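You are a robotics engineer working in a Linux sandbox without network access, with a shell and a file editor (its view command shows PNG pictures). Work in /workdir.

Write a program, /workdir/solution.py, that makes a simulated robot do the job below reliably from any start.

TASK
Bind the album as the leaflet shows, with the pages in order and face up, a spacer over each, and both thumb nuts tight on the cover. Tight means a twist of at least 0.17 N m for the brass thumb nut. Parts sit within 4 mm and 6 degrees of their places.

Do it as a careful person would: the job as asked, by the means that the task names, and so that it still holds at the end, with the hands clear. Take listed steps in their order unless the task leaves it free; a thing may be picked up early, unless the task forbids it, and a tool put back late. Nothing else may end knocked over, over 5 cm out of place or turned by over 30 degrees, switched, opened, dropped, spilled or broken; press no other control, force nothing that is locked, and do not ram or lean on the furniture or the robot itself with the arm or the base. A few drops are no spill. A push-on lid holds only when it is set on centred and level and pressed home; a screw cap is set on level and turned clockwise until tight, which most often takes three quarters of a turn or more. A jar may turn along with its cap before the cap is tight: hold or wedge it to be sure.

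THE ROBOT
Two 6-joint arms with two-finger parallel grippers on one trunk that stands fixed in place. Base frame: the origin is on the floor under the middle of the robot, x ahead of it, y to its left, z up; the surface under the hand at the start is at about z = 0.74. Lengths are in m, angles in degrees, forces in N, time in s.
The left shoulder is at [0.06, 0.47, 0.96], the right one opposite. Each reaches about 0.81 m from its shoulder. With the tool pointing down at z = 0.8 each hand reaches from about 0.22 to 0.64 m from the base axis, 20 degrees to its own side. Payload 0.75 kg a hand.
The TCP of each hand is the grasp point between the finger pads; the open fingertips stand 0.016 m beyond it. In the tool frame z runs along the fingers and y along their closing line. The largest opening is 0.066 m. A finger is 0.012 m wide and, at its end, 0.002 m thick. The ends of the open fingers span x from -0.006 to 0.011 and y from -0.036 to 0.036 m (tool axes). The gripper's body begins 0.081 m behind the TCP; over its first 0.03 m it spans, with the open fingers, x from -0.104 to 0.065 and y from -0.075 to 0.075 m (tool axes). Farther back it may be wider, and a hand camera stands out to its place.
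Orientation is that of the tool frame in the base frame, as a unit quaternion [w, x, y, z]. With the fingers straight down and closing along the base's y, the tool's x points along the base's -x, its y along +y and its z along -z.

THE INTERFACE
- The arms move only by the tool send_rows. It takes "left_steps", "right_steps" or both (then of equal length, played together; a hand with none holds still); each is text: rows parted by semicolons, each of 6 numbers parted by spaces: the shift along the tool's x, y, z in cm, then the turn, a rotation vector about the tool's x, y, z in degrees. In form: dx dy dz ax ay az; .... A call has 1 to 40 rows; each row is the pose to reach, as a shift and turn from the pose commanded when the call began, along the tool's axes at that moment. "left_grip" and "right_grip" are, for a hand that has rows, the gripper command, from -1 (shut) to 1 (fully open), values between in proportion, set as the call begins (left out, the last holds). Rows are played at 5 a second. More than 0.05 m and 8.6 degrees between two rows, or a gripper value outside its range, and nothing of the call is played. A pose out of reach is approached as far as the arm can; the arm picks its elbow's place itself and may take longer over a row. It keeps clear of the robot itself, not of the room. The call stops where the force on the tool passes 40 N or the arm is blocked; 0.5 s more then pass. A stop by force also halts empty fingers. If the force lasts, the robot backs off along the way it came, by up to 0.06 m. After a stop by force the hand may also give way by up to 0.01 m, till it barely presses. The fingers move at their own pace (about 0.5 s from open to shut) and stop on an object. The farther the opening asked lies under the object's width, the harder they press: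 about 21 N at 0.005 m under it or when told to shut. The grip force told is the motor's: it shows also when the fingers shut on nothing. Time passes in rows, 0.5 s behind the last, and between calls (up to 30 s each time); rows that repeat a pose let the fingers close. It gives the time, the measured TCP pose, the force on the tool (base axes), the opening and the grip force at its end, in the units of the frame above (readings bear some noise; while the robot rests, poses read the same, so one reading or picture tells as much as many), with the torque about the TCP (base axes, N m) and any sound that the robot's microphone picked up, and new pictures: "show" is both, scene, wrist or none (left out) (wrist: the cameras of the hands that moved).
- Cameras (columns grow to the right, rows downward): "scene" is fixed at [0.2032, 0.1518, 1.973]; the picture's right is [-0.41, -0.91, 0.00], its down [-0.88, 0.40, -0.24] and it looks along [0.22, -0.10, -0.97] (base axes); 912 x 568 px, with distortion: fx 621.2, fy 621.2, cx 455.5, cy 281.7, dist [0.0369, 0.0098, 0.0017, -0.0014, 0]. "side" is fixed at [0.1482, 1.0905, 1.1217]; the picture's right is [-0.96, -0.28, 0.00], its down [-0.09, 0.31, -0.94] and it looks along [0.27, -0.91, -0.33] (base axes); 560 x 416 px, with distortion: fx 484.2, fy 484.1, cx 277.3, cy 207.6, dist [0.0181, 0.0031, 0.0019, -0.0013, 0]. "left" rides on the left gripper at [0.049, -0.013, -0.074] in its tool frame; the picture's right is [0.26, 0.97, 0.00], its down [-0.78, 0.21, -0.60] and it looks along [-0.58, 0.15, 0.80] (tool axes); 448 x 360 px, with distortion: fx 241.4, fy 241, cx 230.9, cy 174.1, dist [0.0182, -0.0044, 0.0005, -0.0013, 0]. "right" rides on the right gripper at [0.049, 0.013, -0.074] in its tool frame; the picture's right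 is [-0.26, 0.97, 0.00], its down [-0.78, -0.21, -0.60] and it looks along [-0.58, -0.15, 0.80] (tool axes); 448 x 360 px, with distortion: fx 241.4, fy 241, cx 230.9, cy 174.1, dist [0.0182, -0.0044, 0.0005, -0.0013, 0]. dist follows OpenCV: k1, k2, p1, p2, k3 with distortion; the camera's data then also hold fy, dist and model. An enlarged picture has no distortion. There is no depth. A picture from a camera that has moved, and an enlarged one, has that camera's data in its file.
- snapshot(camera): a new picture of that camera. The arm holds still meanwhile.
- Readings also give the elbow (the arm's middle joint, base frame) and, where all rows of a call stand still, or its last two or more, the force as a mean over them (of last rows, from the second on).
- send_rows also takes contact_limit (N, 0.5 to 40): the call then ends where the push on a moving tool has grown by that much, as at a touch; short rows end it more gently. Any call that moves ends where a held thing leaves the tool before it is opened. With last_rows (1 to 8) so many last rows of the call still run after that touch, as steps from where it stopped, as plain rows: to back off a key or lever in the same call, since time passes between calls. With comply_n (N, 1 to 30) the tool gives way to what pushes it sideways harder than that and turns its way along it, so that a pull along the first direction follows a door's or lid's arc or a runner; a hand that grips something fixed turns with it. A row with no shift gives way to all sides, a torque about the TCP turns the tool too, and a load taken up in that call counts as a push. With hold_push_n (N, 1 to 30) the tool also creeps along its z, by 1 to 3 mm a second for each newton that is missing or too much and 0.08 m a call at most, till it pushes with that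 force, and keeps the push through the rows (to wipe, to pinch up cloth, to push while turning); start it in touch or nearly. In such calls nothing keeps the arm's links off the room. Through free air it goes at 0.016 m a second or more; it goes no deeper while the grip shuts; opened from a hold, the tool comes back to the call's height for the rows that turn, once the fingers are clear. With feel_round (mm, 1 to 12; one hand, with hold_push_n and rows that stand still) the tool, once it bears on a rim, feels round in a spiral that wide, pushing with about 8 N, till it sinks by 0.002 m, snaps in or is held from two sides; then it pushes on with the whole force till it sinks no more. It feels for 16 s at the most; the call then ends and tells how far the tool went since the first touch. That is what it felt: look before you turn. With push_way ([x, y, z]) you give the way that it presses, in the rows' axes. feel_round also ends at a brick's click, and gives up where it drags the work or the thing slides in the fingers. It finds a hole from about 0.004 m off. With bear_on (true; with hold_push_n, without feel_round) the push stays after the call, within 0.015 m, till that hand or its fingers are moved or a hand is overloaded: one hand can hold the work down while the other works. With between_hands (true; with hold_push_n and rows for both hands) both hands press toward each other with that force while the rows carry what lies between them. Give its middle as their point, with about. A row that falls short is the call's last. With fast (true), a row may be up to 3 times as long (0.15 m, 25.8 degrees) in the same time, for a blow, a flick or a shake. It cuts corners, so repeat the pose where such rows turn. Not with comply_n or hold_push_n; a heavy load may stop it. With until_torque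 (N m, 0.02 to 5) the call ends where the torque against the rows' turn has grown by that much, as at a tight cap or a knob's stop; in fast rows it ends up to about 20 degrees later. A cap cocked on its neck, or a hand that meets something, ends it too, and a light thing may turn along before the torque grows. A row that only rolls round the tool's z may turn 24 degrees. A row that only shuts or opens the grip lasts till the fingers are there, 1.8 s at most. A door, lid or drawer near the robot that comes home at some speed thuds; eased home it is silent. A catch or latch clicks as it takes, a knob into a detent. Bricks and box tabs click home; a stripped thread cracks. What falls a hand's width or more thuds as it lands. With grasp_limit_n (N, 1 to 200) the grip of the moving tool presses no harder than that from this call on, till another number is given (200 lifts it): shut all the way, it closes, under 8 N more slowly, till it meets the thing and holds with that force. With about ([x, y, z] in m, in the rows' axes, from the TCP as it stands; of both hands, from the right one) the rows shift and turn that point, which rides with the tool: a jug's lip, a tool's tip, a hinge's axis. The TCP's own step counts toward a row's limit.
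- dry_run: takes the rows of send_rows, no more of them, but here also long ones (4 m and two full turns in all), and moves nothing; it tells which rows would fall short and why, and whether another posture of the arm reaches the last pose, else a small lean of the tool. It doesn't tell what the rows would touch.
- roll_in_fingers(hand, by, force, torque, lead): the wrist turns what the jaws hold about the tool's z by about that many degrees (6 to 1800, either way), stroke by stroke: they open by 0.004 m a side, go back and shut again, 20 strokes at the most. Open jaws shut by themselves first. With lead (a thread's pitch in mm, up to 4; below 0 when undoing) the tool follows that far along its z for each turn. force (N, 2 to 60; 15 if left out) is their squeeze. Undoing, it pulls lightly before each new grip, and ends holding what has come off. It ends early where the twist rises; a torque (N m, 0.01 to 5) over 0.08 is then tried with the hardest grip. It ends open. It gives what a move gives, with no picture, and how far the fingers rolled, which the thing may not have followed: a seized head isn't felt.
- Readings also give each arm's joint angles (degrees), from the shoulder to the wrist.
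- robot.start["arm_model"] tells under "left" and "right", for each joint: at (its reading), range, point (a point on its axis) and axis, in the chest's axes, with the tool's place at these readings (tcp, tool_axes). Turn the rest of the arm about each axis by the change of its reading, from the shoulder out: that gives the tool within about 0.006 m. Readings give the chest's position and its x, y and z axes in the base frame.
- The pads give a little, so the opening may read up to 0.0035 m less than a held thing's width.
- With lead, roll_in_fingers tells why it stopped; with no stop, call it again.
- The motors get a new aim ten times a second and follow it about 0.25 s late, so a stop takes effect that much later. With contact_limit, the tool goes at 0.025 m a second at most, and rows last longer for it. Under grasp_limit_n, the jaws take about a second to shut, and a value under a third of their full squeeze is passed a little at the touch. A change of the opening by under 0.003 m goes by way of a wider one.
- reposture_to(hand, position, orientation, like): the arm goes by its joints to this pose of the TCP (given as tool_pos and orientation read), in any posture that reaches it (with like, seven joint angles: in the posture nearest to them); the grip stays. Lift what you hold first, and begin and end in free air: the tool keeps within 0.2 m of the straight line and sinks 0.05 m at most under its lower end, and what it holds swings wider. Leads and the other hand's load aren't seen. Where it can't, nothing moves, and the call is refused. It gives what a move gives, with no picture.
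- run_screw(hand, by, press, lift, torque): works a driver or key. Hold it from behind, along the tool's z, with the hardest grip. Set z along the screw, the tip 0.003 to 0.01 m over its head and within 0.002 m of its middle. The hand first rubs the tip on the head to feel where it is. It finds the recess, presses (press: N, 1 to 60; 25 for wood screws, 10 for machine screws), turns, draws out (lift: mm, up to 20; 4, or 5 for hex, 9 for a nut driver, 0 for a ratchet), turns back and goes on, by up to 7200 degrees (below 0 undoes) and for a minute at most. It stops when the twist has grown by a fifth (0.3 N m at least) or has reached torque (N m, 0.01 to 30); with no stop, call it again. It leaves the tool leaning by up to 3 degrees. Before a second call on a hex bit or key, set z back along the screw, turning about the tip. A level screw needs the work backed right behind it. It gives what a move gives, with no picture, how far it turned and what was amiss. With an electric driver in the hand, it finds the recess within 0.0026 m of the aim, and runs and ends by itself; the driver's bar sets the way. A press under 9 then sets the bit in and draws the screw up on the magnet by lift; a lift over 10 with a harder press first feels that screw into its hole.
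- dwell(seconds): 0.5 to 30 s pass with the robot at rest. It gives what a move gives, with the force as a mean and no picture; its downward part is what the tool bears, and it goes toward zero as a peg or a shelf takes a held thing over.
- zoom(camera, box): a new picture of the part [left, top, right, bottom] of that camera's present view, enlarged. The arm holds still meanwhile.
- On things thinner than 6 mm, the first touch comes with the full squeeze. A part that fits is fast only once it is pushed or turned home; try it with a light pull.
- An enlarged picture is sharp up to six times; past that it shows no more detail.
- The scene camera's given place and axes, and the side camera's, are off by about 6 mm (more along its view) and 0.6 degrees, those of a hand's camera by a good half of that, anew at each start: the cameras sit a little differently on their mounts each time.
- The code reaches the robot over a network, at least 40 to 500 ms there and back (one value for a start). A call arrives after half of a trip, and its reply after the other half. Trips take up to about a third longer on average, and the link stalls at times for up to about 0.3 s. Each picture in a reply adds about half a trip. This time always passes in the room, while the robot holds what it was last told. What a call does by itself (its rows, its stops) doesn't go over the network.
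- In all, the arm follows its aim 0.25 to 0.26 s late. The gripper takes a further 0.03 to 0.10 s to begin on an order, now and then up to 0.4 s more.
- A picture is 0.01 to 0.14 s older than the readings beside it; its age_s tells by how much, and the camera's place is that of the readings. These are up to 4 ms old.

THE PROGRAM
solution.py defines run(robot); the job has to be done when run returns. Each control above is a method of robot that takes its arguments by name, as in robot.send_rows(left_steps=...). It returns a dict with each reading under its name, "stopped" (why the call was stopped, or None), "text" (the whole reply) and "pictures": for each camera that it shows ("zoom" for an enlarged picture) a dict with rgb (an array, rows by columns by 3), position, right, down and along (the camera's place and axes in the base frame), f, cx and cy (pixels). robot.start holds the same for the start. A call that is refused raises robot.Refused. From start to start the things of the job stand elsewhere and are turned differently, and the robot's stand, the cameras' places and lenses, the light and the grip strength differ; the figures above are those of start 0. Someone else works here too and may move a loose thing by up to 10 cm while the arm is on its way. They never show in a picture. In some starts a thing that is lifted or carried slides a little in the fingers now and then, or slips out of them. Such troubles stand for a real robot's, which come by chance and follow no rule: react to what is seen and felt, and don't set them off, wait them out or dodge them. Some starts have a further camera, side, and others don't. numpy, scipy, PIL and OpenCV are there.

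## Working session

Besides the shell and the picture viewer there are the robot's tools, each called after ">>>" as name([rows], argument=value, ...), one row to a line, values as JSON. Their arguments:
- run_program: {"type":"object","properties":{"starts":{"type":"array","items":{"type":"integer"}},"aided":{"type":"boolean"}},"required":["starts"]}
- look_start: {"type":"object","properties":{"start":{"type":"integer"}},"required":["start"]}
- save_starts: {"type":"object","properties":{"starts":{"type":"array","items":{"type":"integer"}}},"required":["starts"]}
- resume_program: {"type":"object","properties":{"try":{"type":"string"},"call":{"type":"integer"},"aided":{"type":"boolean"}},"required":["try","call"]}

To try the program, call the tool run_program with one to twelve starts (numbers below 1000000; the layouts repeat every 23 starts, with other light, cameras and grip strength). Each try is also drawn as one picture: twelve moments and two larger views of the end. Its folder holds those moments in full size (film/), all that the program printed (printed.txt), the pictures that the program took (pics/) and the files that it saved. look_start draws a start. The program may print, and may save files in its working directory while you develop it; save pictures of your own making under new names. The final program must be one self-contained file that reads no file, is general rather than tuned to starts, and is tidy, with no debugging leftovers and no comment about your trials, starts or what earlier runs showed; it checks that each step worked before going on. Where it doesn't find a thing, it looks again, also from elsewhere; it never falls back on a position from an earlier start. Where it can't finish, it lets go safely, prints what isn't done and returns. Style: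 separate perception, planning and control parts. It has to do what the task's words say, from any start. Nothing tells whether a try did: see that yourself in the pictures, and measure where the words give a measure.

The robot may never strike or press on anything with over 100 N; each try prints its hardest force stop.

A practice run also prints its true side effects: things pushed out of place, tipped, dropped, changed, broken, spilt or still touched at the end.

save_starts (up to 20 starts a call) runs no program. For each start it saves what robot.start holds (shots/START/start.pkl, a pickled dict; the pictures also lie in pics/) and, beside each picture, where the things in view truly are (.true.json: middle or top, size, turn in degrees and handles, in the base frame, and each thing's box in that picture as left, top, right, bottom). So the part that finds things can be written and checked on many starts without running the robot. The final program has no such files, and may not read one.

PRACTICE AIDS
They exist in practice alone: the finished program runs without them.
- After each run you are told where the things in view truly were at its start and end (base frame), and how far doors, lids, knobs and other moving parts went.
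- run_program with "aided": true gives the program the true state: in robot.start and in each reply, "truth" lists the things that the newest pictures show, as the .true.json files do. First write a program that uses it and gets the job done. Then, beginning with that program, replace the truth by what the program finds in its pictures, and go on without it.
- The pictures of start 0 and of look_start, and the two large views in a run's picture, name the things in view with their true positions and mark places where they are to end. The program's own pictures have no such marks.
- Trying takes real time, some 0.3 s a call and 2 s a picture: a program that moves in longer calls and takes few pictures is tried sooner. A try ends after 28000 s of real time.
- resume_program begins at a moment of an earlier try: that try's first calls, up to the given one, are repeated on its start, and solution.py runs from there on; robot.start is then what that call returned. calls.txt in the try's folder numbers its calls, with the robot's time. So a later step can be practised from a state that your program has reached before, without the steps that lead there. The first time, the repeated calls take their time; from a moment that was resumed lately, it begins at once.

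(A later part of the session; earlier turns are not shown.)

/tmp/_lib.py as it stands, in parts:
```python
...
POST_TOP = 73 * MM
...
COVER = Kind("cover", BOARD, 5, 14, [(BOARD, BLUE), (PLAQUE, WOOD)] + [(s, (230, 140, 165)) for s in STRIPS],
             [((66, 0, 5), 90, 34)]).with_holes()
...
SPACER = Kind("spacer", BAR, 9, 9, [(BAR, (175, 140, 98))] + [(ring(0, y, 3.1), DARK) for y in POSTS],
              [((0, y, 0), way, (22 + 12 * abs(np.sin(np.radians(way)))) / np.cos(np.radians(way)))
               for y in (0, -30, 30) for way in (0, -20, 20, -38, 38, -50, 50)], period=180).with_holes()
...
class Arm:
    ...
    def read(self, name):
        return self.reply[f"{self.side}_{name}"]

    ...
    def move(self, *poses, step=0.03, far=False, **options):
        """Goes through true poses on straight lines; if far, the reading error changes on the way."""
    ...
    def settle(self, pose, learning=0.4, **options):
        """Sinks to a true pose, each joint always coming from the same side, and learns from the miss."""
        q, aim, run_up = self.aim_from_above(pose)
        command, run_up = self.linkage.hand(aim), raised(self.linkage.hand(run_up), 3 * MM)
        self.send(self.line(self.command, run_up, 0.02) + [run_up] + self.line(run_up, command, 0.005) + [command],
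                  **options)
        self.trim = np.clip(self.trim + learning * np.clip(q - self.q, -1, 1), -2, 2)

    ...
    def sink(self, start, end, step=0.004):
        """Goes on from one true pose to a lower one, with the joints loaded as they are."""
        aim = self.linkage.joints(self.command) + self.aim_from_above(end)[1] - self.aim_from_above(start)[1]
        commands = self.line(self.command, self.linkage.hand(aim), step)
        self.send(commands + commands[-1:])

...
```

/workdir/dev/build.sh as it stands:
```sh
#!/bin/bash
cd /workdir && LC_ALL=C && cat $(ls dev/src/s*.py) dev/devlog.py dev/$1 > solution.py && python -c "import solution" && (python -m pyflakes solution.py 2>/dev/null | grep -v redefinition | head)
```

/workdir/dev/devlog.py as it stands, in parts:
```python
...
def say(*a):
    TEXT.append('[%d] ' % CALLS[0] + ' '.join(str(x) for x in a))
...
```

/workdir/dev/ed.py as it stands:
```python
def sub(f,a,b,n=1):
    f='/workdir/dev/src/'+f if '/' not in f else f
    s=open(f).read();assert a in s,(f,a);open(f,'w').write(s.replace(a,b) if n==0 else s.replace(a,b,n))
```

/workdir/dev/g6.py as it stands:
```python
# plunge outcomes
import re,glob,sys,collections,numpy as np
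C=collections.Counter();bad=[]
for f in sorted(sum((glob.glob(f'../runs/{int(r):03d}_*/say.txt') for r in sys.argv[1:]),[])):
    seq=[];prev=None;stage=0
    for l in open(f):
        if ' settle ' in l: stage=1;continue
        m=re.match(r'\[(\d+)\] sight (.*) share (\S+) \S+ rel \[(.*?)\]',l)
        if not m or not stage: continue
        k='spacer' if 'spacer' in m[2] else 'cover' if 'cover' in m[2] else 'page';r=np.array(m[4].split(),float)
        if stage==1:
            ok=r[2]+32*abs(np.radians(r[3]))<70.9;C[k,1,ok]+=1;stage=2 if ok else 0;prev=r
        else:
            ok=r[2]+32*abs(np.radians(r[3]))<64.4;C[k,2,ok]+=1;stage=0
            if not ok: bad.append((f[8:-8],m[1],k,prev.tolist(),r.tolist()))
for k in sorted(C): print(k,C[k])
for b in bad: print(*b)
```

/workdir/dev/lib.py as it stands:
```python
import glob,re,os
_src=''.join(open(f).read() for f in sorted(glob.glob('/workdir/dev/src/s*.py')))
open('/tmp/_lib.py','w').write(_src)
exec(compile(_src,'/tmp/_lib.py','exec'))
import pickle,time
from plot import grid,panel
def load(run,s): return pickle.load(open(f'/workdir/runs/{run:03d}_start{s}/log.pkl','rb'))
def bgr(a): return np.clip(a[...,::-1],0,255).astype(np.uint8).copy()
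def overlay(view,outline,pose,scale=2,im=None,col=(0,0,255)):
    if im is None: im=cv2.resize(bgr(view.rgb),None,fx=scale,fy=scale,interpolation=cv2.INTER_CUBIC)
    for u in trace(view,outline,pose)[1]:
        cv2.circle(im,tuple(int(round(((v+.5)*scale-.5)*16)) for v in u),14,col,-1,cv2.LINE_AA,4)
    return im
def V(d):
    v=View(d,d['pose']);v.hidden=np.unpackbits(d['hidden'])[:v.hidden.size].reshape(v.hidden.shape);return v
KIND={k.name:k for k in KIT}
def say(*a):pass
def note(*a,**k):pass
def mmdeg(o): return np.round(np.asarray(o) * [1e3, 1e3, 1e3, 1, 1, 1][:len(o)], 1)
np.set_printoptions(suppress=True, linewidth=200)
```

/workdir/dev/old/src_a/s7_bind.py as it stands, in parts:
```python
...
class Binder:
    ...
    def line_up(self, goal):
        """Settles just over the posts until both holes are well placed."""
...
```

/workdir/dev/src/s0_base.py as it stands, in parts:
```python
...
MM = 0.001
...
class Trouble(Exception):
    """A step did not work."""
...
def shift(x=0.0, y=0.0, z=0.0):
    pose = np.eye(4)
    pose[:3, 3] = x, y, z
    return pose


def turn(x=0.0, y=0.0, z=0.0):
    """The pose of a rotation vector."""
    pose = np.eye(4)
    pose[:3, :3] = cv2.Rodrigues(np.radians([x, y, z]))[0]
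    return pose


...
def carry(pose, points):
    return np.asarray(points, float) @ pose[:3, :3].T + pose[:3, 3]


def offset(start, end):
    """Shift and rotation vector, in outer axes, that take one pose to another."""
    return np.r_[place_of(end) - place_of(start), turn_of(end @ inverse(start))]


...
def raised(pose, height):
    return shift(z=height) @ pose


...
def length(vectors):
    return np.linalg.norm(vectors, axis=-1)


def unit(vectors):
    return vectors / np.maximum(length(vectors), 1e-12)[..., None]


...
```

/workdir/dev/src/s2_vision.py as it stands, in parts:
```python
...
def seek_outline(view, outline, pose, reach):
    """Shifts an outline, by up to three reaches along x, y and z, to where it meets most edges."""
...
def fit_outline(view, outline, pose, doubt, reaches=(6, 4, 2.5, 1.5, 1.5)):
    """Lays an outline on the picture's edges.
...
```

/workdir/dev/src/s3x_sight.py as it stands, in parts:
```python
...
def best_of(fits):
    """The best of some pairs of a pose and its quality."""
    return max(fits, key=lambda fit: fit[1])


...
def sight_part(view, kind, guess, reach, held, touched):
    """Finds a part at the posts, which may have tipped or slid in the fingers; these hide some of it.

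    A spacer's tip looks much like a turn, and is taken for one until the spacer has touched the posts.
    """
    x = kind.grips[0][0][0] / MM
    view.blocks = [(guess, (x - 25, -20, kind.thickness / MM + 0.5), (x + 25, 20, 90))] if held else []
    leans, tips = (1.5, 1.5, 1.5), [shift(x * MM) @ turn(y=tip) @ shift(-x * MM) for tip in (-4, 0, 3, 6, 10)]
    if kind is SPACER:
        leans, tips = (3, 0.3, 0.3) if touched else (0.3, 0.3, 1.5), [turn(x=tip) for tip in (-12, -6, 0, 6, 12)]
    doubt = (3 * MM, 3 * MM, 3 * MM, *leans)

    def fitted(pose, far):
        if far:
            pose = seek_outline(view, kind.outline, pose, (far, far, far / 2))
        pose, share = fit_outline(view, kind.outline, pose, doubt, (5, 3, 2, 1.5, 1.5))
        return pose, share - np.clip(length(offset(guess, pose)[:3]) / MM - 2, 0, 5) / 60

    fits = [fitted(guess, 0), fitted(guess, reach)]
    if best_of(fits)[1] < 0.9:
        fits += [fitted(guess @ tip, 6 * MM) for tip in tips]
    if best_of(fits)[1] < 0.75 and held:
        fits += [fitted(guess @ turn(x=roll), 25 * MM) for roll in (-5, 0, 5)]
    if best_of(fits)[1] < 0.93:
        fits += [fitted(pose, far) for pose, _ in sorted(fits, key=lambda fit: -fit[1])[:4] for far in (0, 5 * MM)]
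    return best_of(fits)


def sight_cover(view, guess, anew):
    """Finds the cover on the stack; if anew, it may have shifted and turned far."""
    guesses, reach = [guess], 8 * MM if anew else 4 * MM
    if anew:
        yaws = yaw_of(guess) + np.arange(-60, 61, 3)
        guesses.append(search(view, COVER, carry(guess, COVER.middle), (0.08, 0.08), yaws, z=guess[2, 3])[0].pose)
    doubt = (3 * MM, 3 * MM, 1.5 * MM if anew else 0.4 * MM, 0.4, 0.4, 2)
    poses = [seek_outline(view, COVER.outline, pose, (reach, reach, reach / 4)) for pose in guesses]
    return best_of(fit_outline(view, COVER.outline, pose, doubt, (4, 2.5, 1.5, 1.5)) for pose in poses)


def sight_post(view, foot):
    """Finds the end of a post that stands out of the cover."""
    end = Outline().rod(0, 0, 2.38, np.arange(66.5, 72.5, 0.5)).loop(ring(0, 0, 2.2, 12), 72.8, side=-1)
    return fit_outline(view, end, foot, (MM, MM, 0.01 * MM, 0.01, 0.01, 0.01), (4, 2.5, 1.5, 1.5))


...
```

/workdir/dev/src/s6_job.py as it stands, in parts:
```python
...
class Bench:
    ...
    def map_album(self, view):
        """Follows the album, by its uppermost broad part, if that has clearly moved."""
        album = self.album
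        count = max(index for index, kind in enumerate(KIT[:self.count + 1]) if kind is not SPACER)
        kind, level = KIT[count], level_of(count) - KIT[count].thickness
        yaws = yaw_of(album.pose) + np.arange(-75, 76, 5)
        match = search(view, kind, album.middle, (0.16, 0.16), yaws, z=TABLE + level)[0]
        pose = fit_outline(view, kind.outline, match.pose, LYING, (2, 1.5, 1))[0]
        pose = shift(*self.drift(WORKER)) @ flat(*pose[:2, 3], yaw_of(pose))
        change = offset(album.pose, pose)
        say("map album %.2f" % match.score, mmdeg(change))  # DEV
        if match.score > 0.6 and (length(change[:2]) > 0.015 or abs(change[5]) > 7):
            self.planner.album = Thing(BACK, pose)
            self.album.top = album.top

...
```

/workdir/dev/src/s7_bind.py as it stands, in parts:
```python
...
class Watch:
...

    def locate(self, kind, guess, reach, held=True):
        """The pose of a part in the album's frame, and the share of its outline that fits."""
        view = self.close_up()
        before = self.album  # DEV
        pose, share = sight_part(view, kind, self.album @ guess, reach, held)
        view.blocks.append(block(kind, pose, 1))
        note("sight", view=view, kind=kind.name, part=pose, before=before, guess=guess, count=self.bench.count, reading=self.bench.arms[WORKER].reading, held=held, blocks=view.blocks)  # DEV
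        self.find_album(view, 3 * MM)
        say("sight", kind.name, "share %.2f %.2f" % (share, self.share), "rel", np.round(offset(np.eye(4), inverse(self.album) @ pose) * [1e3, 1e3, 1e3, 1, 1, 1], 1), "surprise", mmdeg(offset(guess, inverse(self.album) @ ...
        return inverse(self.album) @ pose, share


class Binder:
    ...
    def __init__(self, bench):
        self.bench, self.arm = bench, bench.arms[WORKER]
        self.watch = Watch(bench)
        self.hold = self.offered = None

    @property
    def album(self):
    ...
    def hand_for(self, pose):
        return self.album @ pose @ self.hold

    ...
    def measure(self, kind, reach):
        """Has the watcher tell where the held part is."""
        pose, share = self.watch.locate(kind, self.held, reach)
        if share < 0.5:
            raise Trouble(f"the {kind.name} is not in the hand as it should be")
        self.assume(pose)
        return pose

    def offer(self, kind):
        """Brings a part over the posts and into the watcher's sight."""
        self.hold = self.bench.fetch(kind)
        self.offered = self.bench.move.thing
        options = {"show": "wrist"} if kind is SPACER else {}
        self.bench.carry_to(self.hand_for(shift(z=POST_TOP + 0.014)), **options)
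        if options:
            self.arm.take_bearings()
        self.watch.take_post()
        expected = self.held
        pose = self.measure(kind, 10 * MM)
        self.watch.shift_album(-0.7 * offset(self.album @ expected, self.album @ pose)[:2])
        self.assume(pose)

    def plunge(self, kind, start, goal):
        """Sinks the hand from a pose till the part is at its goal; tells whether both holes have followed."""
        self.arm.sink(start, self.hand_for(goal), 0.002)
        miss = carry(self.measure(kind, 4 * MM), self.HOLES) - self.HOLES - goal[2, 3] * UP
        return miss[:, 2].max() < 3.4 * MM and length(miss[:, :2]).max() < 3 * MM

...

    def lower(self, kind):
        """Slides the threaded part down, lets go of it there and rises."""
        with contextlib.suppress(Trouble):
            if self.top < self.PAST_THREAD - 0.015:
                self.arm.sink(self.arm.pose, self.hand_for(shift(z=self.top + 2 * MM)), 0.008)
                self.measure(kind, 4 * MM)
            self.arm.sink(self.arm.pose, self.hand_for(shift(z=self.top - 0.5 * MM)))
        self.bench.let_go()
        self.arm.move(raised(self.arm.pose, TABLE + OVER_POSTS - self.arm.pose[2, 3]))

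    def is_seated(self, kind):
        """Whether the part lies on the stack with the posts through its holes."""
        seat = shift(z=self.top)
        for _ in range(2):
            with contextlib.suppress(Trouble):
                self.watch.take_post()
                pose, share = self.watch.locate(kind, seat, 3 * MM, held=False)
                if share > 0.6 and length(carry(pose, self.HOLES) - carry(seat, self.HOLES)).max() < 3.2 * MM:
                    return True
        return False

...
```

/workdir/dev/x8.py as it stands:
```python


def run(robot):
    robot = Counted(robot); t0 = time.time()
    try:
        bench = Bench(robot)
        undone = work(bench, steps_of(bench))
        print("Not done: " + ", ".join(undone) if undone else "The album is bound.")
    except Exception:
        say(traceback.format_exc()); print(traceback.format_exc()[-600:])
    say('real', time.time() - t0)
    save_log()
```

```bash
cd /workdir; cat > /tmp/e2.py <<'EOF'
import sys; sys.path.insert(0,'/workdir/dev')
from ed import sub
sub('s3x_sight.py','''    leans, tips = (1.5, 1.5, 1.5), [shift(x * MM) @ turn(y=tip) @ shift(-x * MM) for tip in (-4, 0, 3, 6, 10)]
    if kind is SPACER:
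        leans, tips = (3, 0.3, 0.3) if touched else (0.3, 0.3, 1.5), [turn(x=tip) for tip in (-12, -6, 0, 6, 12)]
    doubt = (3 * MM, 3 * MM, 3 * MM, *leans)
''','''    leans = (0.3, 0.3, 1.5) if kind is SPACER else (1.5, 1.5, 1.5)
    tips = [shift(x * MM) @ turn(y=tip) @ shift(-x * MM) for tip in (-4, 0, 3, 6, 10)]
    if kind is SPACER and touched:
        leans, tips = (3, 0.3, 0.3), [turn(x=tip) for tip in (-12, -6, 0, 6, 12)]
    doubt = (3 * MM, 3 * MM, 3 * MM, *leans)
''')
f='s7_bind.py'
sub(f,'''    def locate(self, kind, guess, reach, held=True):''','''    def locate(self, kind, guess, reach, held=False, touched=False):''')
sub(f,'''self.album @ guess, reach, held)''','''self.album @ guess, reach, held, touched)''')
sub(f,'''        self.hold = self.offered = None
''','''        self.hold = self.offered = None
        self.touched = False
''')
sub(f,'''        pose, share = self.watch.locate(kind, self.held, reach)''','''        pose, share = self.watch.locate(kind, self.held, reach, True, self.touched)''')
sub(f,'''        self.offered = self.bench.move.thing
''','''        self.offered, self.touched = self.bench.move.thing, False
''')
s=open('/workdir/dev/src/'+f).read()
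a=s.index('    def plunge(self');b=s.index('    def lower(self')
s=s[:a]+'''    def hover(self):
        self.arm.settle(self.hand_for(shift(z=POST_TOP + 6 * MM)), 0.8)

    def snag(self, kind, height):
        """Where the higher hole lies from its post, unless both holes are down on their posts to about a height."""
        miss = carry(self.measure(kind, 4 * MM), self.HOLES) - self.HOLES
        if miss[:, 2].max() > height + 3.4 * MM or length(miss[:, :2]).max() > 3 * MM:
            return miss[miss[:, 2].argmax(), :2]
        return None

    def enter(self, kind, aside):
        """Lines the holes up over the posts and sinks the part; tells whether both holes have followed."""
        start = shift(*aside, POST_TOP + self.HOVER)
        end = raised(start, -self.PLUNGE)
        self.arm.line_up(self.hand_for(start), carry(self.album @ start, self.HOLES), 0.42 * MM)
        self.touched = True
        self.arm.sink(self.hand_for(start), self.hand_for(end), 0.002)
        return self.snag(kind, end[2, 3]) is None

    def pass_step(self, kind):
        """Sinks the part past the step under the threads, easing it sideways off that; tells whether it has passed."""
        self.arm.sink(self.arm.pose, self.hand_for(shift(z=self.PAST_THREAD)), 0.002)
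        for _ in range(5):
            snag = self.snag(kind, self.PAST_THREAD)
            if snag is None:
                return True
            say("SWEEP", np.round(snag * 1e3, 1))  # DEV
            self.arm.move(self.hand_for(shift(*-1.5 * MM * unit(snag), self.PAST_THREAD)), step=0.002)
        return self.snag(kind, self.PAST_THREAD) is None

    def thread(self, kind):
        """Gets both holes onto the posts, or leaves the part clear of them."""
        try:
            for aside in ((0, 0), (0, 0), (-0.8, 0), (0.8, 0), (0, 0.7), (0, -0.7), (-1.5, 0), (1.5, 0)):
                self.hover()
                self.measure(kind, 3 * MM)
                if self.enter(kind, np.array(aside) * MM) and self.pass_step(kind):
                    return
            raise Trouble(f"the {kind.name} does not go on the posts")
        except Trouble:
            self.hover()
            raise

'''+s[b:]
s=s.replace("self.watch.locate(kind, seat, 3 * MM, held=False)","self.watch.locate(kind, seat, 3 * MM)")
open('/workdir/dev/src/'+f,'w').write(s)
EOF
python /tmp/e2.py; grep -h "map album" runs/04[13]_*/say.txt | sed 's/.*map album //' | tr -d '[]' | awk '{d=sqrt($2*$2+$3*$3); printf "%s %.0f %.1f | ", $1, d, $7}' | fold -w 200; echo; grep -n "TROUBLE\|map album\|cover share" runs/043_start50/say.txt | tail -22 | cut -c1-150
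```

```text
0.91 6 0.7 | 0.91 6 0.7 | 0.83 0 -0.8 | 0.62 2 -0.3 | 0.81 2 -1.1 | 0.67 1 -0.6 | 0.87 2 0.1 | 0.78 1 -0.0 | 0.86 1 -0.3 | 0.88 0 -0.5 | 0.83 3 0.2 | 0.90 4 -0.3 | 0.60 2 -0.0 | 0.69 3 0.2 | 0.84 3 -0
.3 | 0.84 3 -0.3 | 0.74 3 0.1 | 0.86 4 -0.6 | 0.85 1 -0.6 | 0.78 2 -0.7 | 0.93 1 -0.4 | 0.62 3 -0.3 | 0.84 4 0.1 | 0.67 4 0.1 | 0.89 3 0.0 | 0.89 3 0.0 | 0.79 4 -0.0 | 0.86 4 -1.0 | 0.84 1 0.5 | 0.92 
3 1.6 | 0.62 6 0.1 | 0.70 5 -0.4 | 0.79 4 0.1 | 0.88 3 -0.2 | 0.88 3 -0.2 | 0.88 3 -0.2 | 0.88 3 -0.3 | 0.88 3 -0.2 | 0.88 3 -0.2 | 0.88 3 -0.2 | 0.90 2 -0.3 | 0.90 1 -0.3 | 0.61 4 -0.3 | 0.67 2 -0.3 
| 0.78 3 -0.1 | 0.93 6 0.4 | 0.62 2 0.1 | 0.69 4 0.0 | 0.77 2 0.2 | 0.86 4 -1.2 | 0.84 2 -0.4 | 0.93 7 0.7 | 0.93 7 0.7 | 0.93 6 0.7 | 0.62 1 -0.3 | 0.68 2 -0.6 | 0.77 2 -0.2 | 0.85 0 -0.4 | 0.80 2 -0
.4 | 0.80 2 -0.4 | 0.74 1 0.6 | 0.76 1 0.2 | 0.76 1 0.1 | 0.76 1 0.6 | 0.78 2 0.6 | 0.91 2 1.1 | 0.91 3 1.1 | 0.61 2 -0.7 | 0.68 0 -0.7 | 0.77 4 -0.2 | 0.84 3 -0.3 | 0.75 8 -3.0 | 0.93 3 0.4 | 0.63 5 
-0.1 | 0.84 5 -0.3 | 0.70 4 -0.5 | 0.78 4 -0.7 | 0.84 4 -0.2 | 0.90 8 -2.8 | 0.90 9 -2.9 | 0.90 9 -2.8 | 0.62 2 0.3 | 0.35 2 0.1 | 0.69 3 -0.3 | 0.79 6 0.1 | 0.83 7 -0.0 | 0.78 1 0.6 | 0.92 9 1.3 | 0.
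77 1 0.2 | 0.62 3 -0.2 | 0.69 4 0.0 | 0.78 6 -0.2 | 0.87 7 -0.3 | 0.81 3 -0.7 | 0.93 2 0.0 | 0.78 105 -64.8 | 0.79 0 0.0 | 0.81 4 0.3 | 0.82 5 0.2 | 0.82 7 0.4 | 0.81 9 0.4 | 0.93 1 -0.5 | 0.62 1 -0.1
 | 0.68 1 -0.4 | 0.80 2 -0.0 | 0.85 1 -0.1 | 0.78 1 -1.3 | 0.92 6 2.2 | 0.63 2 -0.6 | 0.70 1 -0.1 | 0.87 3 -0.2 | 0.78 3 -0.0 | 0.87 3 -0.0 | 0.86 2 1.1 | 0.82 2 -1.0 | 0.76 13 5.6 | 0.76 13 5.6 | 0.7
6 13 5.6 | 0.76 13 5.6 | 0.76 13 5.6 | 0.76 13 5.6 | 0.92 2 -0.2 | 0.92 3 -0.2 | 0.61 3 -0.6 | 0.83 4 -1.5 | 0.67 2 -0.8 | 0.85 4 -1.3 | 0.77 3 -0.2 | 0.84 4 0.1 | 0.92 3 0.0 | 0.92 3 0.0 | 0.63 2 -0.
7 | 0.67 3 -0.1 | 0.86 5 -0.6 | 0.78 4 0.2 | 0.84 5 -0.4 | 0.76 5 -0.3 | 0.78 1 -0.9 | 0.93 3 8.6 | 0.94 0 0.0 | 0.94 0 0.0 | 0.64 1 -0.1 | 0.68 3 0.0 | 0.79 2 0.1 | 0.88 2 -0.3 | 0.78 3 -0.3 | 0.86 3
 -0.3 | 0.83 2 -0.5 | 0.93 2 0.8 | 0.63 0 -0.0 | 0.82 2 -0.0 | 0.69 1 -0.3 | 0.85 2 -0.4 | 0.78 1 -0.3 | 0.87 5 -0.2 | 0.26 135 0.2 | 0.26 135 0.2 | 0.26 135 0.2 | 0.26 134 0.2 | 0.26 135 0.2 | 0.26 1
35 0.2 | 0.26 135 0.2 | 0.26 135 0.2 | 0.26 135 0.2 | 0.26 135 0.2 | 
341:[499] map album 0.82 [ 1.5 -0.9  0.7  0.   0.  -1. ]
355:[518] cover share 0.72 [ 0.8 -0.1  1.6  0.2 -0.2 -1.1]
357:[520] cover share 0.62 [-0.   0.2  0.1 -0.  -0.  -0.2]
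361:[522] cover share 0.75 [ 0.1 -0.8  0.7 -0.   0.   0.1]
367:[526] cover share 0.76 [ 0.1  0.1 -0.1 -0.   0.1 -0. ]
417:[592] TROUBLE fastening a nut the right arm was stopped in row 3 (right hand): the held thing left the tool; the commanded pose is now the measure
418:[597] map album 0.76 [-12.4  -4.3  -1.6   0.    0.    5.6]
420:[598] cover share 0.36 [-0.4  5.3 -2.   0.1 -0.   1.3]
421:[598] TROUBLE fastening a nut the album is not where it was 
422:[602] map album 0.76 [-12.4  -4.3  -1.6   0.    0.    5.6]
424:[603] cover share 0.38 [-8.7 -3.8 -3.6  0.1 -0.1 -0.3]
425:[603] TROUBLE fastening a nut the album is not where it was 
426:[607] map album 0.76 [-12.4  -4.3  -1.6   0.    0.    5.6]
428:[608] cover share 0.40 [ 86.7  14.4   2.2   0.   -0.1 -28.3]
429:[608] TROUBLE fastening a nut the album is not where it was 
430:[612] map album 0.76 [-12.4  -4.3  -1.6   0.    0.    5.6]
432:[613] cover share 0.32 [ 81.2  14.2  -0.5   0.    0.  -29.6]
433:[613] TROUBLE fastening a nut the album is not where it was 
434:[617] map album 0.76 [-12.4  -4.3  -1.6   0.    0.    5.6]
436:[618] cover share 0.34 [-8.6 -4.2 -3.3  0.1 -0.   0.1]
437:[618] TROUBLE fastening a nut the album is not where it was 
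438:[622] map album 0.76 [-12.4  -4.3  -1.6   0.    0.    5.6]
```

```bash
cd /workdir/dev; cat > /tmp/e3.py <<'EOF'
import sys; sys.path.insert(0,'/workdir/dev')
from ed import sub
sub('s6_job.py','(length(change[:2]) > 0.015 or abs(change[5]) > 7)','(length(change[:2]) > 0.008 or abs(change[5]) > 2.5)')
s=open('/workdir/dev/src/s3x_sight.py').read()
a=s.index('def sight_cover');b=s.index('def sight_post')
s=s[:a]+'''def sight_cover(view, guess, anew):
    """Finds the cover on the stack; if anew, it may have shifted and turned by more."""
    doubt = (3 * MM, 3 * MM, 1.5 * MM if anew else 0.4 * MM, 0.4, 0.4, 2)

    def fitted(pose, reach):
        pose = seek_outline(view, COVER.outline, pose, (reach, reach, min(reach / 4, 2 * MM)))
        return fit_outline(view, COVER.outline, pose, doubt, (4, 2.5, 1.5, 1.5))

    fits = [fitted(guess, 8 * MM if anew else 4 * MM)]
    if anew and fits[0][1] < 0.65:
        fits += [fitted(guess @ turn(z=yaw), 20 * MM) for yaw in range(-12, 13, 3)]
    return best_of(fits)


'''+s[b:]
open('/workdir/dev/src/s3x_sight.py','w').write(s)
EOF
python /tmp/e3.py; cat > g9.py <<'EOF'
"""g9.py run start...: refit covers seen anew"""
from lib import *
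import sys
run=int(sys.argv[1])
for s in map(int,sys.argv[2:]):
    n=0
    for tag,d in load(run,s):
        if tag=='call': n+=1
        if tag=='cover' and d['view']['f']<300:
            v=V(d['view']);t=time.time();pose,share=sight_cover(v,d['guess'],True)
            print(s,n,'%.2f'%share,mmdeg(offset(d['guess'],pose)),'was',mmdeg(offset(d['guess'],d['pose'])),'%.1fs'%(time.time()-t))
EOF
python g9.py 43 50 41 46 49
```

```text
50 424 0.77 [-2.   1.8 -0.1  0.1  0.2  0.5] was [-2.   1.8 -0.1  0.2  0.2  0.5] 0.0s
50 518 0.72 [ 0.8 -0.1  1.5  0.2 -0.2 -1.1] was [ 0.8 -0.1  1.6  0.2 -0.2 -1.1] 0.0s
50 598 0.79 [-13.   -3.4  -1.3   0.1  -0.4   5.7] was [-0.4  5.3 -2.   0.1 -0.   1.3] 0.1s
50 603 0.79 [-13.   -3.3  -0.9   0.   -0.3   5.3] was [-8.7 -3.8 -3.6  0.1 -0.1 -0.3] 0.1s
50 608 0.80 [-13.   -3.3  -1.    0.   -0.3   5.4] was [ 86.7  14.4   2.2   0.   -0.1 -28.3] 0.1s
50 613 0.76 [-13.1  -3.3  -1.1   0.   -0.3   5.5] was [ 81.2  14.2  -0.5   0.    0.  -29.6] 0.1s
50 618 0.79 [-13.2  -3.4  -1.1   0.   -0.3   5.5] was [-8.6 -4.2 -3.3  0.1 -0.   0.1] 0.1s
41 509 0.80 [-0.1  1.2  0.2  0.2  0.  -0.2] was [-0.1  1.2  0.2  0.2  0.  -0.2] 0.0s
41 591 0.63 [ 0.3  3.5  0.5 -0.1 -0.4  1. ] was [ 0.1  3.2  1.6 -0.1 -0.1  1. ] 0.1s
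41 671 0.84 [-0.7  0.8 -2.  -0.1 -0.4 -0. ] was [-0.7  0.8 -2.  -0.1 -0.4 -0. ] 0.0s
41 689 0.71 [-0.4  2.5  0.9  0.  -0.2 -0.5] was [-0.4  2.5  0.9  0.  -0.2 -0.5] 0.0s
46 558 0.84 [-0.3  2.5 -1.   0.  -0.1 -0.7] was [-0.3  2.5 -1.   0.  -0.1 -0.7] 0.0s
46 663 0.66 [ 1.2 -0.4  2.   0.  -0.4  0.8] was [ 1.2 -0.4  2.   0.  -0.4  0.8] 0.0s
46 738 0.83 [-0.   0.  -1.  -0.2 -0.3  1.1] was [-0.   0.  -1.  -0.1 -0.3  1.1] 0.0s
46 754 0.71 [ 0.5  0.2  1.1  0.  -0.2 -0.4] was [ 0.5  0.2  1.1  0.  -0.2 -0.4] 0.0s
49 435 0.77 [-0.5  1.6 -1.4  0.  -0.3 -0.4] was [-0.5  1.6 -1.4  0.  -0.3 -0.4] 0.0s
49 532 0.74 [ 1.1 -0.7  0.2  0.  -0.2 -1.2] was [ 1.1 -0.7  0.1  0.  -0.2 -1.2] 0.0s
49 609 0.73 [ 0.5  0.2 -2.7 -0.1 -0.6  0.5] was [ 0.5  0.2 -2.7 -0.1 -0.6  0.5] 0.0s
49 627 0.76 [-0.2 -0.2  1.8 -0.  -0.1 -1.6] was [-0.2 -0.2  1.8 -0.  -0.1 -1.6] 0.0s
```

```bash
cd /workdir; dev/build.sh x8.py
```

```text
(no output)
```

>>> run_program(starts=[48,57,51,52,58,59,60,61], aided=true)

```text
start 48: the program ran to its end; ended at 1626 s after 683 calls; force stops 0; side effects: none; picture: runs/044_start48/film.png
truly, at the start (base frame, m): album back middle [0.384, 0.013, 0.777], turned -101.0 degrees; orange album page middle [0.286, 0.199, 0.745], turned -89.0 degrees; album spacer middle [0.525, -0.14, 0.744], turned 94.0 degrees; green album page middle [0.318, -0.204, 0.745], turned -76.0 degrees; album spacer middle [0.495, -0.203, 0.744], turned -97.0 degrees; purple album page middle [0.57, 0.49, 0.745], turned 119.0 degrees; album spacer middle [0.485, -0.266, 0.744], turned -80.0 degrees; yellow album page middle [0.316, 0.431, 0.745], turned -91.0 degrees; album spacer middle [0.551, -0.077, 0.744], turned -107.0 degrees; pink album page middle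 [0.487, 0.223, 0.745], turned -73.0 degrees; album spacer middle [0.48, -0.394, 0.744], turned -163.0 degrees; album cover middle [0.326, -0.425, 0.747], turned 58.0 degrees; brass thumb nut middle [0.509, 0.096, 0.746], turned -37.0 degrees; brass thumb nut middle [0.281, 0.043, 0.746], turned 38.0 degrees
truly, at the end (base frame, m): album back middle [0.323, -0.221, 0.777], turned -86.0 degrees; orange album page middle [0.324, -0.228, 0.75], turned -86.0 degrees; album spacer middle [0.319, -0.158, 0.784], turned -87.0 degrees; green album page middle [0.324, -0.228, 0.761], turned -86.0 degrees; album spacer middle [0.32, -0.159, 0.773], turned 94.0 degrees; purple album page middle [0.323, -0.227, 0.772], turned -86.0 degrees; album spacer middle [0.32, -0.158, 0.751], turned 94.0 degrees; yellow album page middle [0.323, -0.227, 0.783], turned -87.0 degrees; album spacer middle [0.32, -0.159, 0.795], turned 94.0 degrees; pink album page middle [0.323, -0.227, 0.794], turned -87.0 degrees; album spacer middle [0.319, -0.159, 0.762], turned 94.0 degrees; album cover middle [0.323, -0.22, 0.807], turned -87.0 degrees; brass thumb nut middle [0.352, -0.157, 0.811], turned -141.0 degrees; brass thumb nut middle [0.288, -0.161, 0.811], turned 9.0 degrees
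While checking a nut: the nut is not on its post
The album is bound.

start 57: the program ran to its end; ended at 1946 s after 706 calls; force stops 0; side effects: none; picture: runs/044_start57/film.png
truly, at the start (base frame, m): album back middle [0.526, 0.157, 0.777], turned 140.0 degrees; orange album page middle [0.369, 0.358, 0.745], turned -83.0 degrees; album spacer middle [0.492, -0.012, 0.744], turned -12.0 degrees; green album page middle [0.344, -0.07, 0.745], turned -87.0 degrees; album spacer middle [0.626, -0.28, 0.744], turned 91.0 degrees; purple album page middle [0.562, 0.593, 0.745], turned 133.0 degrees; album spacer middle [0.555, -0.1, 0.744], turned 94.0 degrees; yellow album page middle [0.347, 0.62, 0.745], turned 77.0 degrees; album spacer middle [0.59, -0.168, 0.744], turned -74.0 degrees; pink album page middle [0.588, 0.368, 0.745], turned 143.0 degrees; album spacer middle [0.499, -0.254, 0.744], turned -99.0 degrees; album cover middle [0.365, -0.298, 0.747], turned 96.0 degrees; brass thumb nut middle [0.304, 0.231, 0.746], turned 35.0 degrees; brass thumb nut middle [0.39, 0.112, 0.746], turned 104.0 degrees
truly, at the end (base frame, m): album back middle [0.343, -0.253, 0.777], turned -90.0 degrees; orange album page middle [0.341, -0.259, 0.75], turned -91.0 degrees; album spacer middle [0.342, -0.191, 0.773], turned 90.0 degrees; green album page middle [0.342, -0.259, 0.761], turned -90.0 degrees; album spacer middle [0.342, -0.191, 0.762], turned -90.0 degrees; purple album page middle [0.343, -0.258, 0.772], turned -90.0 degrees; album spacer middle [0.342, -0.19, 0.795], turned -90.0 degrees; yellow album page middle [0.342, -0.259, 0.783], turned -91.0 degrees; album spacer middle [0.342, -0.191, 0.784], turned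 89.0 degrees; pink album page middle [0.342, -0.259, 0.794], turned -90.0 degrees; album spacer middle [0.343, -0.19, 0.751], turned 90.0 degrees; album cover middle [0.343, -0.252, 0.807], turned -90.0 degrees; brass thumb nut middle [0.375, -0.191, 0.811], turned -42.0 degrees; brass thumb nut middle [0.311, -0.191, 0.811], turned 19.0 degrees
The album is bound.

start 51: the program ran to its end; ended at 1555 s after 681 calls; force stops 0; side effects: none; picture: runs/044_start51/film.png
truly, at the start (base frame, m): album back middle [0.509, 0.0, 0.777], turned 5.0 degrees; orange album page middle [0.406, 0.173, 0.745], turned -84.0 degrees; album spacer middle [0.607, -0.131, 0.744], turned 27.0 degrees; green album page middle [0.396, -0.242, 0.745], turned -89.0 degrees; album spacer middle [0.502, -0.105, 0.744], turned 87.0 degrees; purple album page middle [0.622, 0.405, 0.745], turned 88.0 degrees; album spacer middle [0.569, -0.323, 0.744], turned -121.0 degrees; yellow album page middle [0.434, 0.399, 0.745], turned -103.0 degrees; album spacer middle [0.709, -0.219, 0.744], turned -19.0 degrees; pink album page middle [0.6, 0.162, 0.745], turned 13.0 degrees; album spacer middle [0.734, -0.398, 0.744], turned 87.0 degrees; album cover middle [0.432, -0.434, 0.747], turned -95.0 degrees; brass thumb nut middle [0.35, -0.016, 0.746], turned 1.0 degrees; brass thumb nut middle [0.369, -0.079, 0.746], turned -23.0 degrees
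truly, at the end (base frame, m): album back middle [0.385, -0.245, 0.777], turned -86.0 degrees; orange album page middle [0.386, -0.251, 0.75], turned -86.0 degrees; album spacer middle [0.381, -0.184, 0.773], turned -86.0 degrees; green album page middle [0.385, -0.252, 0.761], turned -87.0 degrees; album spacer middle [0.381, -0.184, 0.762], turned -87.0 degrees; purple album page middle [0.385, -0.252, 0.772], turned -87.0 degrees; album spacer middle [0.382, -0.183, 0.751], turned 94.0 degrees; yellow album page middle [0.385, -0.252, 0.783], turned -87.0 degrees; album spacer middle [0.381, -0.183, 0.795], turned 93.0 degrees; pink album page middle [0.385, -0.252, 0.794], turned -86.0 degrees; album spacer middle [0.381, -0.183, 0.784], turned -87.0 degrees; album cover middle [0.385, -0.245, 0.807], turned -87.0 degrees; brass thumb nut middle [0.413, -0.181, 0.811], turned -164.0 degrees; brass thumb nut middle [0.349, -0.185, 0.811], turned -52.0 degrees
The album is bound.

start 52: the program ran to its end; ended at 1859 s after 728 calls; force stops 0; side effects: none; picture: runs/044_start52/film.png
truly, at the start (base frame, m): album back middle [0.43, 0.147, 0.777], turned -90.0 degrees; orange album page middle [0.278, 0.227, 0.745], turned -105.0 degrees; album spacer middle [0.501, -0.011, 0.744], turned -20.0 degrees; green album page middle [0.264, -0.042, 0.745], turned 3.0 degrees; album spacer middle [0.406, -0.137, 0.744], turned -90.0 degrees; purple album page middle [0.5, 0.58, 0.745], turned 101.0 degrees; album spacer middle [0.553, -0.194, 0.744], turned -149.0 degrees; yellow album page middle [0.24, 0.553, 0.745], turned 84.0 degrees; album spacer middle [0.425, -0.183, 0.744], turned -91.0 degrees; pink album page middle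 [0.5, 0.346, 0.745], turned 97.0 degrees; album spacer middle [0.438, -0.362, 0.744], turned 51.0 degrees; album cover middle [0.262, -0.227, 0.747], turned -103.0 degrees; brass thumb nut middle [0.53, 0.119, 0.746], turned -76.0 degrees; brass thumb nut middle [0.263, 0.078, 0.746], turned 33.0 degrees; album leaflet middle [0.718, 0.115, 0.873], turned -81.0 degrees
truly, at the end (base frame, m): album back middle [0.403, -0.326, 0.777], turned -95.0 degrees; orange album page middle [0.402, -0.332, 0.75], turned -95.0 degrees; album spacer middle [0.408, -0.264, 0.795], turned -95.0 degrees; green album page middle [0.402, -0.333, 0.761], turned -95.0 degrees; album spacer middle [0.408, -0.264, 0.762], turned 85.0 degrees; purple album page middle [0.402, -0.333, 0.772], turned -95.0 degrees; album spacer middle [0.408, -0.265, 0.773], turned 85.0 degrees; yellow album page middle [0.402, -0.333, 0.783], turned -95.0 degrees; album spacer middle [0.409, -0.265, 0.784], turned 85.0 degrees; pink album page middle [0.402, -0.333, 0.794], turned -95.0 degrees; album spacer middle [0.408, -0.265, 0.751], turned 85.0 degrees; album cover middle [0.403, -0.326, 0.807], turned -95.0 degrees; brass thumb nut middle [0.44, -0.267, 0.811], turned -171.0 degrees; brass thumb nut middle [0.377, -0.262, 0.811], turned -53.0 degrees
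The album is bound.

start 58: the program ran to its end; ended at 1420 s after 591 calls; force stops 0; side effects: none; picture: runs/044_start58/film.png
truly, at the start (base frame, m): album back middle [0.492, -0.018, 0.777], turned -91.0 degrees; orange album page middle [0.36, 0.201, 0.745], turned -2.0 degrees; album spacer middle [0.349, 0.041, 0.744], turned -97.0 degrees; green album page middle [0.369, -0.262, 0.745], turned -105.0 degrees; album spacer middle [0.612, -0.262, 0.744], turned -108.0 degrees; purple album page middle [0.613, 0.383, 0.745], turned -133.0 degrees; album spacer middle [0.618, -0.407, 0.744], turned -118.0 degrees; yellow album page middle [0.375, 0.384, 0.745], turned -90.0 degrees; album spacer middle [0.519, -0.19, 0.744], turned 93.0 degrees; pink album page middle [0.535, 0.173, 0.745], turned -96.0 degrees; album spacer middle [0.513, -0.544, 0.744], turned 174.0 degrees; album cover middle [0.37, -0.541, 0.747], turned -107.0 degrees; brass thumb nut middle [0.39, -0.045, 0.746], turned -147.0 degrees; brass thumb nut middle [0.311, 0.096, 0.746], turned -170.0 degrees
truly, at the end (base frame, m): album back middle [0.396, -0.26, 0.777], turned -54.0 degrees; orange album page middle [0.4, -0.265, 0.75], turned -53.0 degrees; album spacer middle [0.359, -0.21, 0.784], turned 127.0 degrees; green album page middle [0.4, -0.266, 0.761], turned -54.0 degrees; album spacer middle [0.359, -0.21, 0.795], turned 127.0 degrees; purple album page middle [0.4, -0.266, 0.772], turned -54.0 degrees; album spacer middle [0.359, -0.21, 0.773], turned 126.0 degrees; yellow album page middle [0.399, -0.266, 0.783], turned -54.0 degrees; album spacer middle [0.358, -0.21, 0.762], turned -54.0 degrees; pink album page middle [0.4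, -0.265, 0.794], turned -53.0 degrees; album spacer middle [0.359, -0.209, 0.751], turned -54.0 degrees; album cover middle [0.395, -0.26, 0.807], turned -54.0 degrees; brass thumb nut middle [0.333, -0.229, 0.811], turned 133.0 degrees; brass thumb nut middle [0.385, -0.191, 0.811], turned -173.0 degrees
The album is bound.

start 59: the program ran to its end; ended at 1829 s after 740 calls; force stops 0; side effects: none; picture: runs/044_start59/film.png
truly, at the start (base frame, m): album back middle [0.426, 0.175, 0.777], turned -78.0 degrees; orange album page middle [0.299, 0.373, 0.745], turned -83.0 degrees; album spacer middle [0.58, -0.107, 0.744], turned -105.0 degrees; green album page middle [0.321, -0.018, 0.745], turned -89.0 degrees; album spacer middle [0.546, -0.046, 0.744], turned -93.0 degrees; purple album page middle [0.48, 0.599, 0.745], turned 90.0 degrees; album spacer middle [0.231, 0.012, 0.744], turned 178.0 degrees; yellow album page middle [0.297, 0.59, 0.745], turned -92.0 degrees; album spacer middle [0.586, 0.093, 0.744], turned -93.0 degrees; pink album page middle [0.475, 0.379, 0.745], turned 20.0 degrees; album spacer middle [0.462, -0.249, 0.744], turned 10.0 degrees; album cover middle [0.3, -0.341, 0.747], turned -79.0 degrees; brass thumb nut middle [0.578, 0.208, 0.746], turned -54.0 degrees; brass thumb nut middle [0.262, 0.135, 0.746], turned 60.0 degrees; album leaflet middle [0.788, 0.181, 0.873], turned -95.0 degrees
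truly, at the end (base frame, m): album back middle [0.427, -0.269, 0.777], turned -76.0 degrees; orange album page middle [0.428, -0.275, 0.75], turned -76.0 degrees; album spacer middle [0.411, -0.209, 0.773], turned 104.0 degrees; green album page middle [0.428, -0.275, 0.761], turned -76.0 degrees; album spacer middle [0.412, -0.209, 0.784], turned 104.0 degrees; purple album page middle [0.428, -0.275, 0.772], turned -76.0 degrees; album spacer middle [0.411, -0.209, 0.762], turned 104.0 degrees; yellow album page middle [0.428, -0.275, 0.783], turned -76.0 degrees; album spacer middle [0.411, -0.209, 0.795], turned 104.0 degrees; pink album page middle [0.428, -0.275, 0.794], turned -76.0 degrees; album spacer middle [0.411, -0.209, 0.751], turned 104.0 degrees; album cover middle [0.426, -0.269, 0.807], turned -76.0 degrees; brass thumb nut middle [0.442, -0.201, 0.811], turned -94.0 degrees; brass thumb nut middle [0.38, -0.217, 0.811], turned 9.0 degrees
While checking a nut: the nut is not on its post
The album is bound.

start 60: the program ran to its end; ended at 1581 s after 655 calls; force stops 0; side effects: none; picture: runs/044_start60/film.png
truly, at the start (base frame, m): album back middle [0.48, -0.039, 0.777], turned 89.0 degrees; orange album page middle [0.361, 0.153, 0.745], turned -104.0 degrees; album spacer middle [0.483, -0.199, 0.744], turned 177.0 degrees; green album page middle [0.391, -0.266, 0.745], turned -84.0 degrees; album spacer middle [0.629, -0.064, 0.744], turned -21.0 degrees; purple album page middle [0.679, 0.396, 0.745], turned 115.0 degrees; album spacer middle [0.632, -0.193, 0.744], turned 114.0 degrees; yellow album page middle [0.398, 0.365, 0.745], turned -79.0 degrees; album spacer middle [0.543, -0.354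, 0.744], turned -123.0 degrees; pink album page middle [0.522, 0.171, 0.745], turned 85.0 degrees; album spacer middle [0.667, -0.445, 0.744], turned 80.0 degrees; album cover middle [0.388, -0.485, 0.747], turned -9.0 degrees; brass thumb nut middle [0.312, 0.015, 0.746], turned 165.0 degrees; brass thumb nut middle [0.309, -0.032, 0.746], turned -1.0 degrees
truly, at the end (base frame, m): album back middle [0.368, -0.26, 0.777], turned -89.0 degrees; orange album page middle [0.369, -0.266, 0.75], turned -89.0 degrees; album spacer middle [0.367, -0.198, 0.751], turned 91.0 degrees; green album page middle [0.367, -0.266, 0.761], turned -90.0 degrees; album spacer middle [0.367, -0.197, 0.795], turned 90.0 degrees; purple album page middle [0.368, -0.266, 0.772], turned -90.0 degrees; album spacer middle [0.366, -0.197, 0.784], turned -89.0 degrees; yellow album page middle [0.367, -0.266, 0.783], turned -89.0 degrees; album spacer middle [0.366, -0.198, 0.762], turned 91.0 degrees; pink album page middle [0.367, -0.266, 0.794], turned -90.0 degrees; album spacer middle [0.366, -0.198, 0.773], turned -89.0 degrees; album cover middle [0.367, -0.259, 0.807], turned -89.0 degrees; brass thumb nut middle [0.335, -0.198, 0.811], turned 97.0 degrees; brass thumb nut middle [0.399, -0.197, 0.811], turned -94.0 degrees
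While fastening a nut: the right arm was stopped in row 11 (right hand): the held thing left the tool; the commanded pose is now the measured one
While fastening a nut: the right arm was sent out of reach
The album is bound.

start 61: the program ran to its end; ended at 1592 s after 665 calls; force stops 0; side effects: none; picture: runs/044_start61/film.png
truly, at the start (base frame, m): album back middle [0.49, 0.082, 0.777], turned -85.0 degrees; orange album page middle [0.429, 0.304, 0.745], turned 87.0 degrees; album spacer middle [0.625, 0.069, 0.744], turned 160.0 degrees; green album page middle [0.356, -0.095, 0.745], turned 164.0 degrees; album spacer middle [0.518, -0.127, 0.744], turned -61.0 degrees; purple album page middle [0.59, 0.532, 0.745], turned -102.0 degrees; album spacer middle [0.632, -0.141, 0.744], turned 32.0 degrees; yellow album page middle [0.363, 0.503, 0.745], turned -84.0 degrees; album spacer middle [0.564, -0.359, 0.744], turned -89.0 degrees; pink album page middle [0.599, 0.328, 0.745], turned -176.0 degrees; album spacer middle [0.552, -0.292, 0.744], turned -76.0 degrees; album cover middle [0.366, -0.32, 0.747], turned -77.0 degrees; brass thumb nut middle [0.595, -0.027, 0.746], turned -153.0 degrees; brass thumb nut middle [0.619, 0.191, 0.746], turned -113.0 degrees
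truly, at the end (base frame, m): album back middle [0.513, -0.261, 0.777], turned -54.0 degrees; orange album page middle [0.518, -0.265, 0.75], turned -54.0 degrees; album spacer middle [0.477, -0.21, 0.795], turned 125.0 degrees; green album page middle [0.517, -0.266, 0.761], turned -54.0 degrees; album spacer middle [0.477, -0.211, 0.773], turned 125.0 degrees; purple album page middle [0.516, -0.266, 0.772], turned -55.0 degrees; album spacer middle [0.477, -0.21, 0.784], turned -55.0 degrees; yellow album page middle [0.516, -0.266, 0.783], turned -54.0 degrees; album spacer middle [0.477, -0.21, 0.751], turned 126.0 degrees; pink album page middle [0.516, -0.266, 0.794], turned -55.0 degrees; album spacer middle [0.477, -0.21, 0.762], turned 125.0 degrees; album cover middle [0.512, -0.261, 0.807], turned -55.0 degrees; brass thumb nut middle [0.451, -0.229, 0.811], turned -166.0 degrees; brass thumb nut middle [0.503, -0.192, 0.811], turned -121.0 degrees
While threading the spacer: the fingers missed the spacer
The album is bound.
```

```bash
cd /workdir/dev; python g6.py 044 | head -8; for f in ../runs/044_*/say.txt; do echo -n "$f: "; grep -c SWEEP $f; done; python - <<'EOF'
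import glob,re,collections
C=collections.Counter()
for f in sorted(glob.glob('/workdir/runs/044_*/say.txt')):
    n=0
    for l in open(f):
        if 'SWEEP' in l: n+=1
        elif ' sight ' not in l:
            if n: C[n]+=1
            n=0
print(C)
EOF
cat f5.py | head -30; python f5.py 44 2>&1 | tail -30 | cut -c1-220
```

```text
('cover', 1, np.True_) 8
('cover', 2, np.True_) 8
('page', 1, np.False_) 5
('page', 1, np.True_) 40
('page', 2, np.False_) 3
('page', 2, np.True_) 37
('spacer', 1, np.True_) 41
('spacer', 2, np.False_) 9
../runs/044_start48/say.txt: 1
../runs/044_start51/say.txt: 9
../runs/044_start52/say.txt: 3
../runs/044_start57/say.txt: 0
../runs/044_start58/say.txt: 4
../runs/044_start59/say.txt: 2
../runs/044_start60/say.txt: 1
../runs/044_start61/say.txt: 0
Counter({1: 6, 2: 3, 5: 1, 3: 1})
# true turn of the nut in the last strokes
from lib import *
import sys
for f in sorted(sum((glob.glob(f'../runs/{int(r):03d}_*/log.pkl') for r in sys.argv[1:]),[])):
    calls=[d for t,d in pickle.load(open(f,'rb')) if t=='call']
    st=[(int(l.split()[0][1:-1]),l.split()) for l in open(f.replace('log.pkl','say.txt')) if ' stroke ' in l]
    def state(rng,p):
        for i in rng:
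            if not 0<=i<len(calls): break
            c=calls[i];T=c['reply'].get('truth') or []
            if not('show' in c['kw'] or c['name'] in('zoom','snapshot')): continue
            cov=[t for t in T if 'cover' in t['name']];N=[t for t in T if 'nut' in t['name'] and length(np.array(t['centre'][:2])-p)<.025]
            if cov and N: return N[0]['yaw']-cov[0]['yaw']
    out=[]
    for n,l in st:
        if l[2]=='0.12' and l[3]=='False': continue
        p=np.array(calls[n-1]['reply']['right_tool_pos'][:2])
        a,b=state(range(n-2,n-9,-1),p),state(range(n,n+14),p)
        out.append(f"{'F' if l[2]=='0.12' else 's'}{'' if l[3]=='True' else '!'}{l[4]}:"+('?' if a is None or b is None else '%d'%wrapped(a-b-(120 if l[2]=='0.12' else 0))if l[2]!='0.12' else '%d'%((a-b)%360)))
    print(f[8:-8],' '.join(out[:14]))
044_start48 F245:230 s30:8 F209:188 s40:6 s35:6 s45:8 s!63:6 F6:1 s45:6 s7:?
044_start51 F215:218 s31:5 F222:229 s59:24 s35:5 s42:9 s17:0 s17:?
044_start52 F214:207 s22:9 F219:206 s9:8 s26:9 s38:6 s10:7 s14:?
044_start57 F233:250 s20:1 F241:227 s24:6 s20:6 s23:3 s29:7 s31:?
044_start58 F181:179 s38:7 F199:207 s26:3 s5:1 s3:2 s27:1 s28:?
044_start59 F209:194 s38:6 F207:209 s19:5 s!63:31 F28:0 s23:0 s26:-1 s30:7 s34:?
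044_start60 F239:246 s31:21 F294:265 s34:5 s30:4 s35:2 s39:8 s42:?
044_start61 F186:173 s14:4 F192:178 s17:4 s12:3 s17:4 s16:0 s16:?
```

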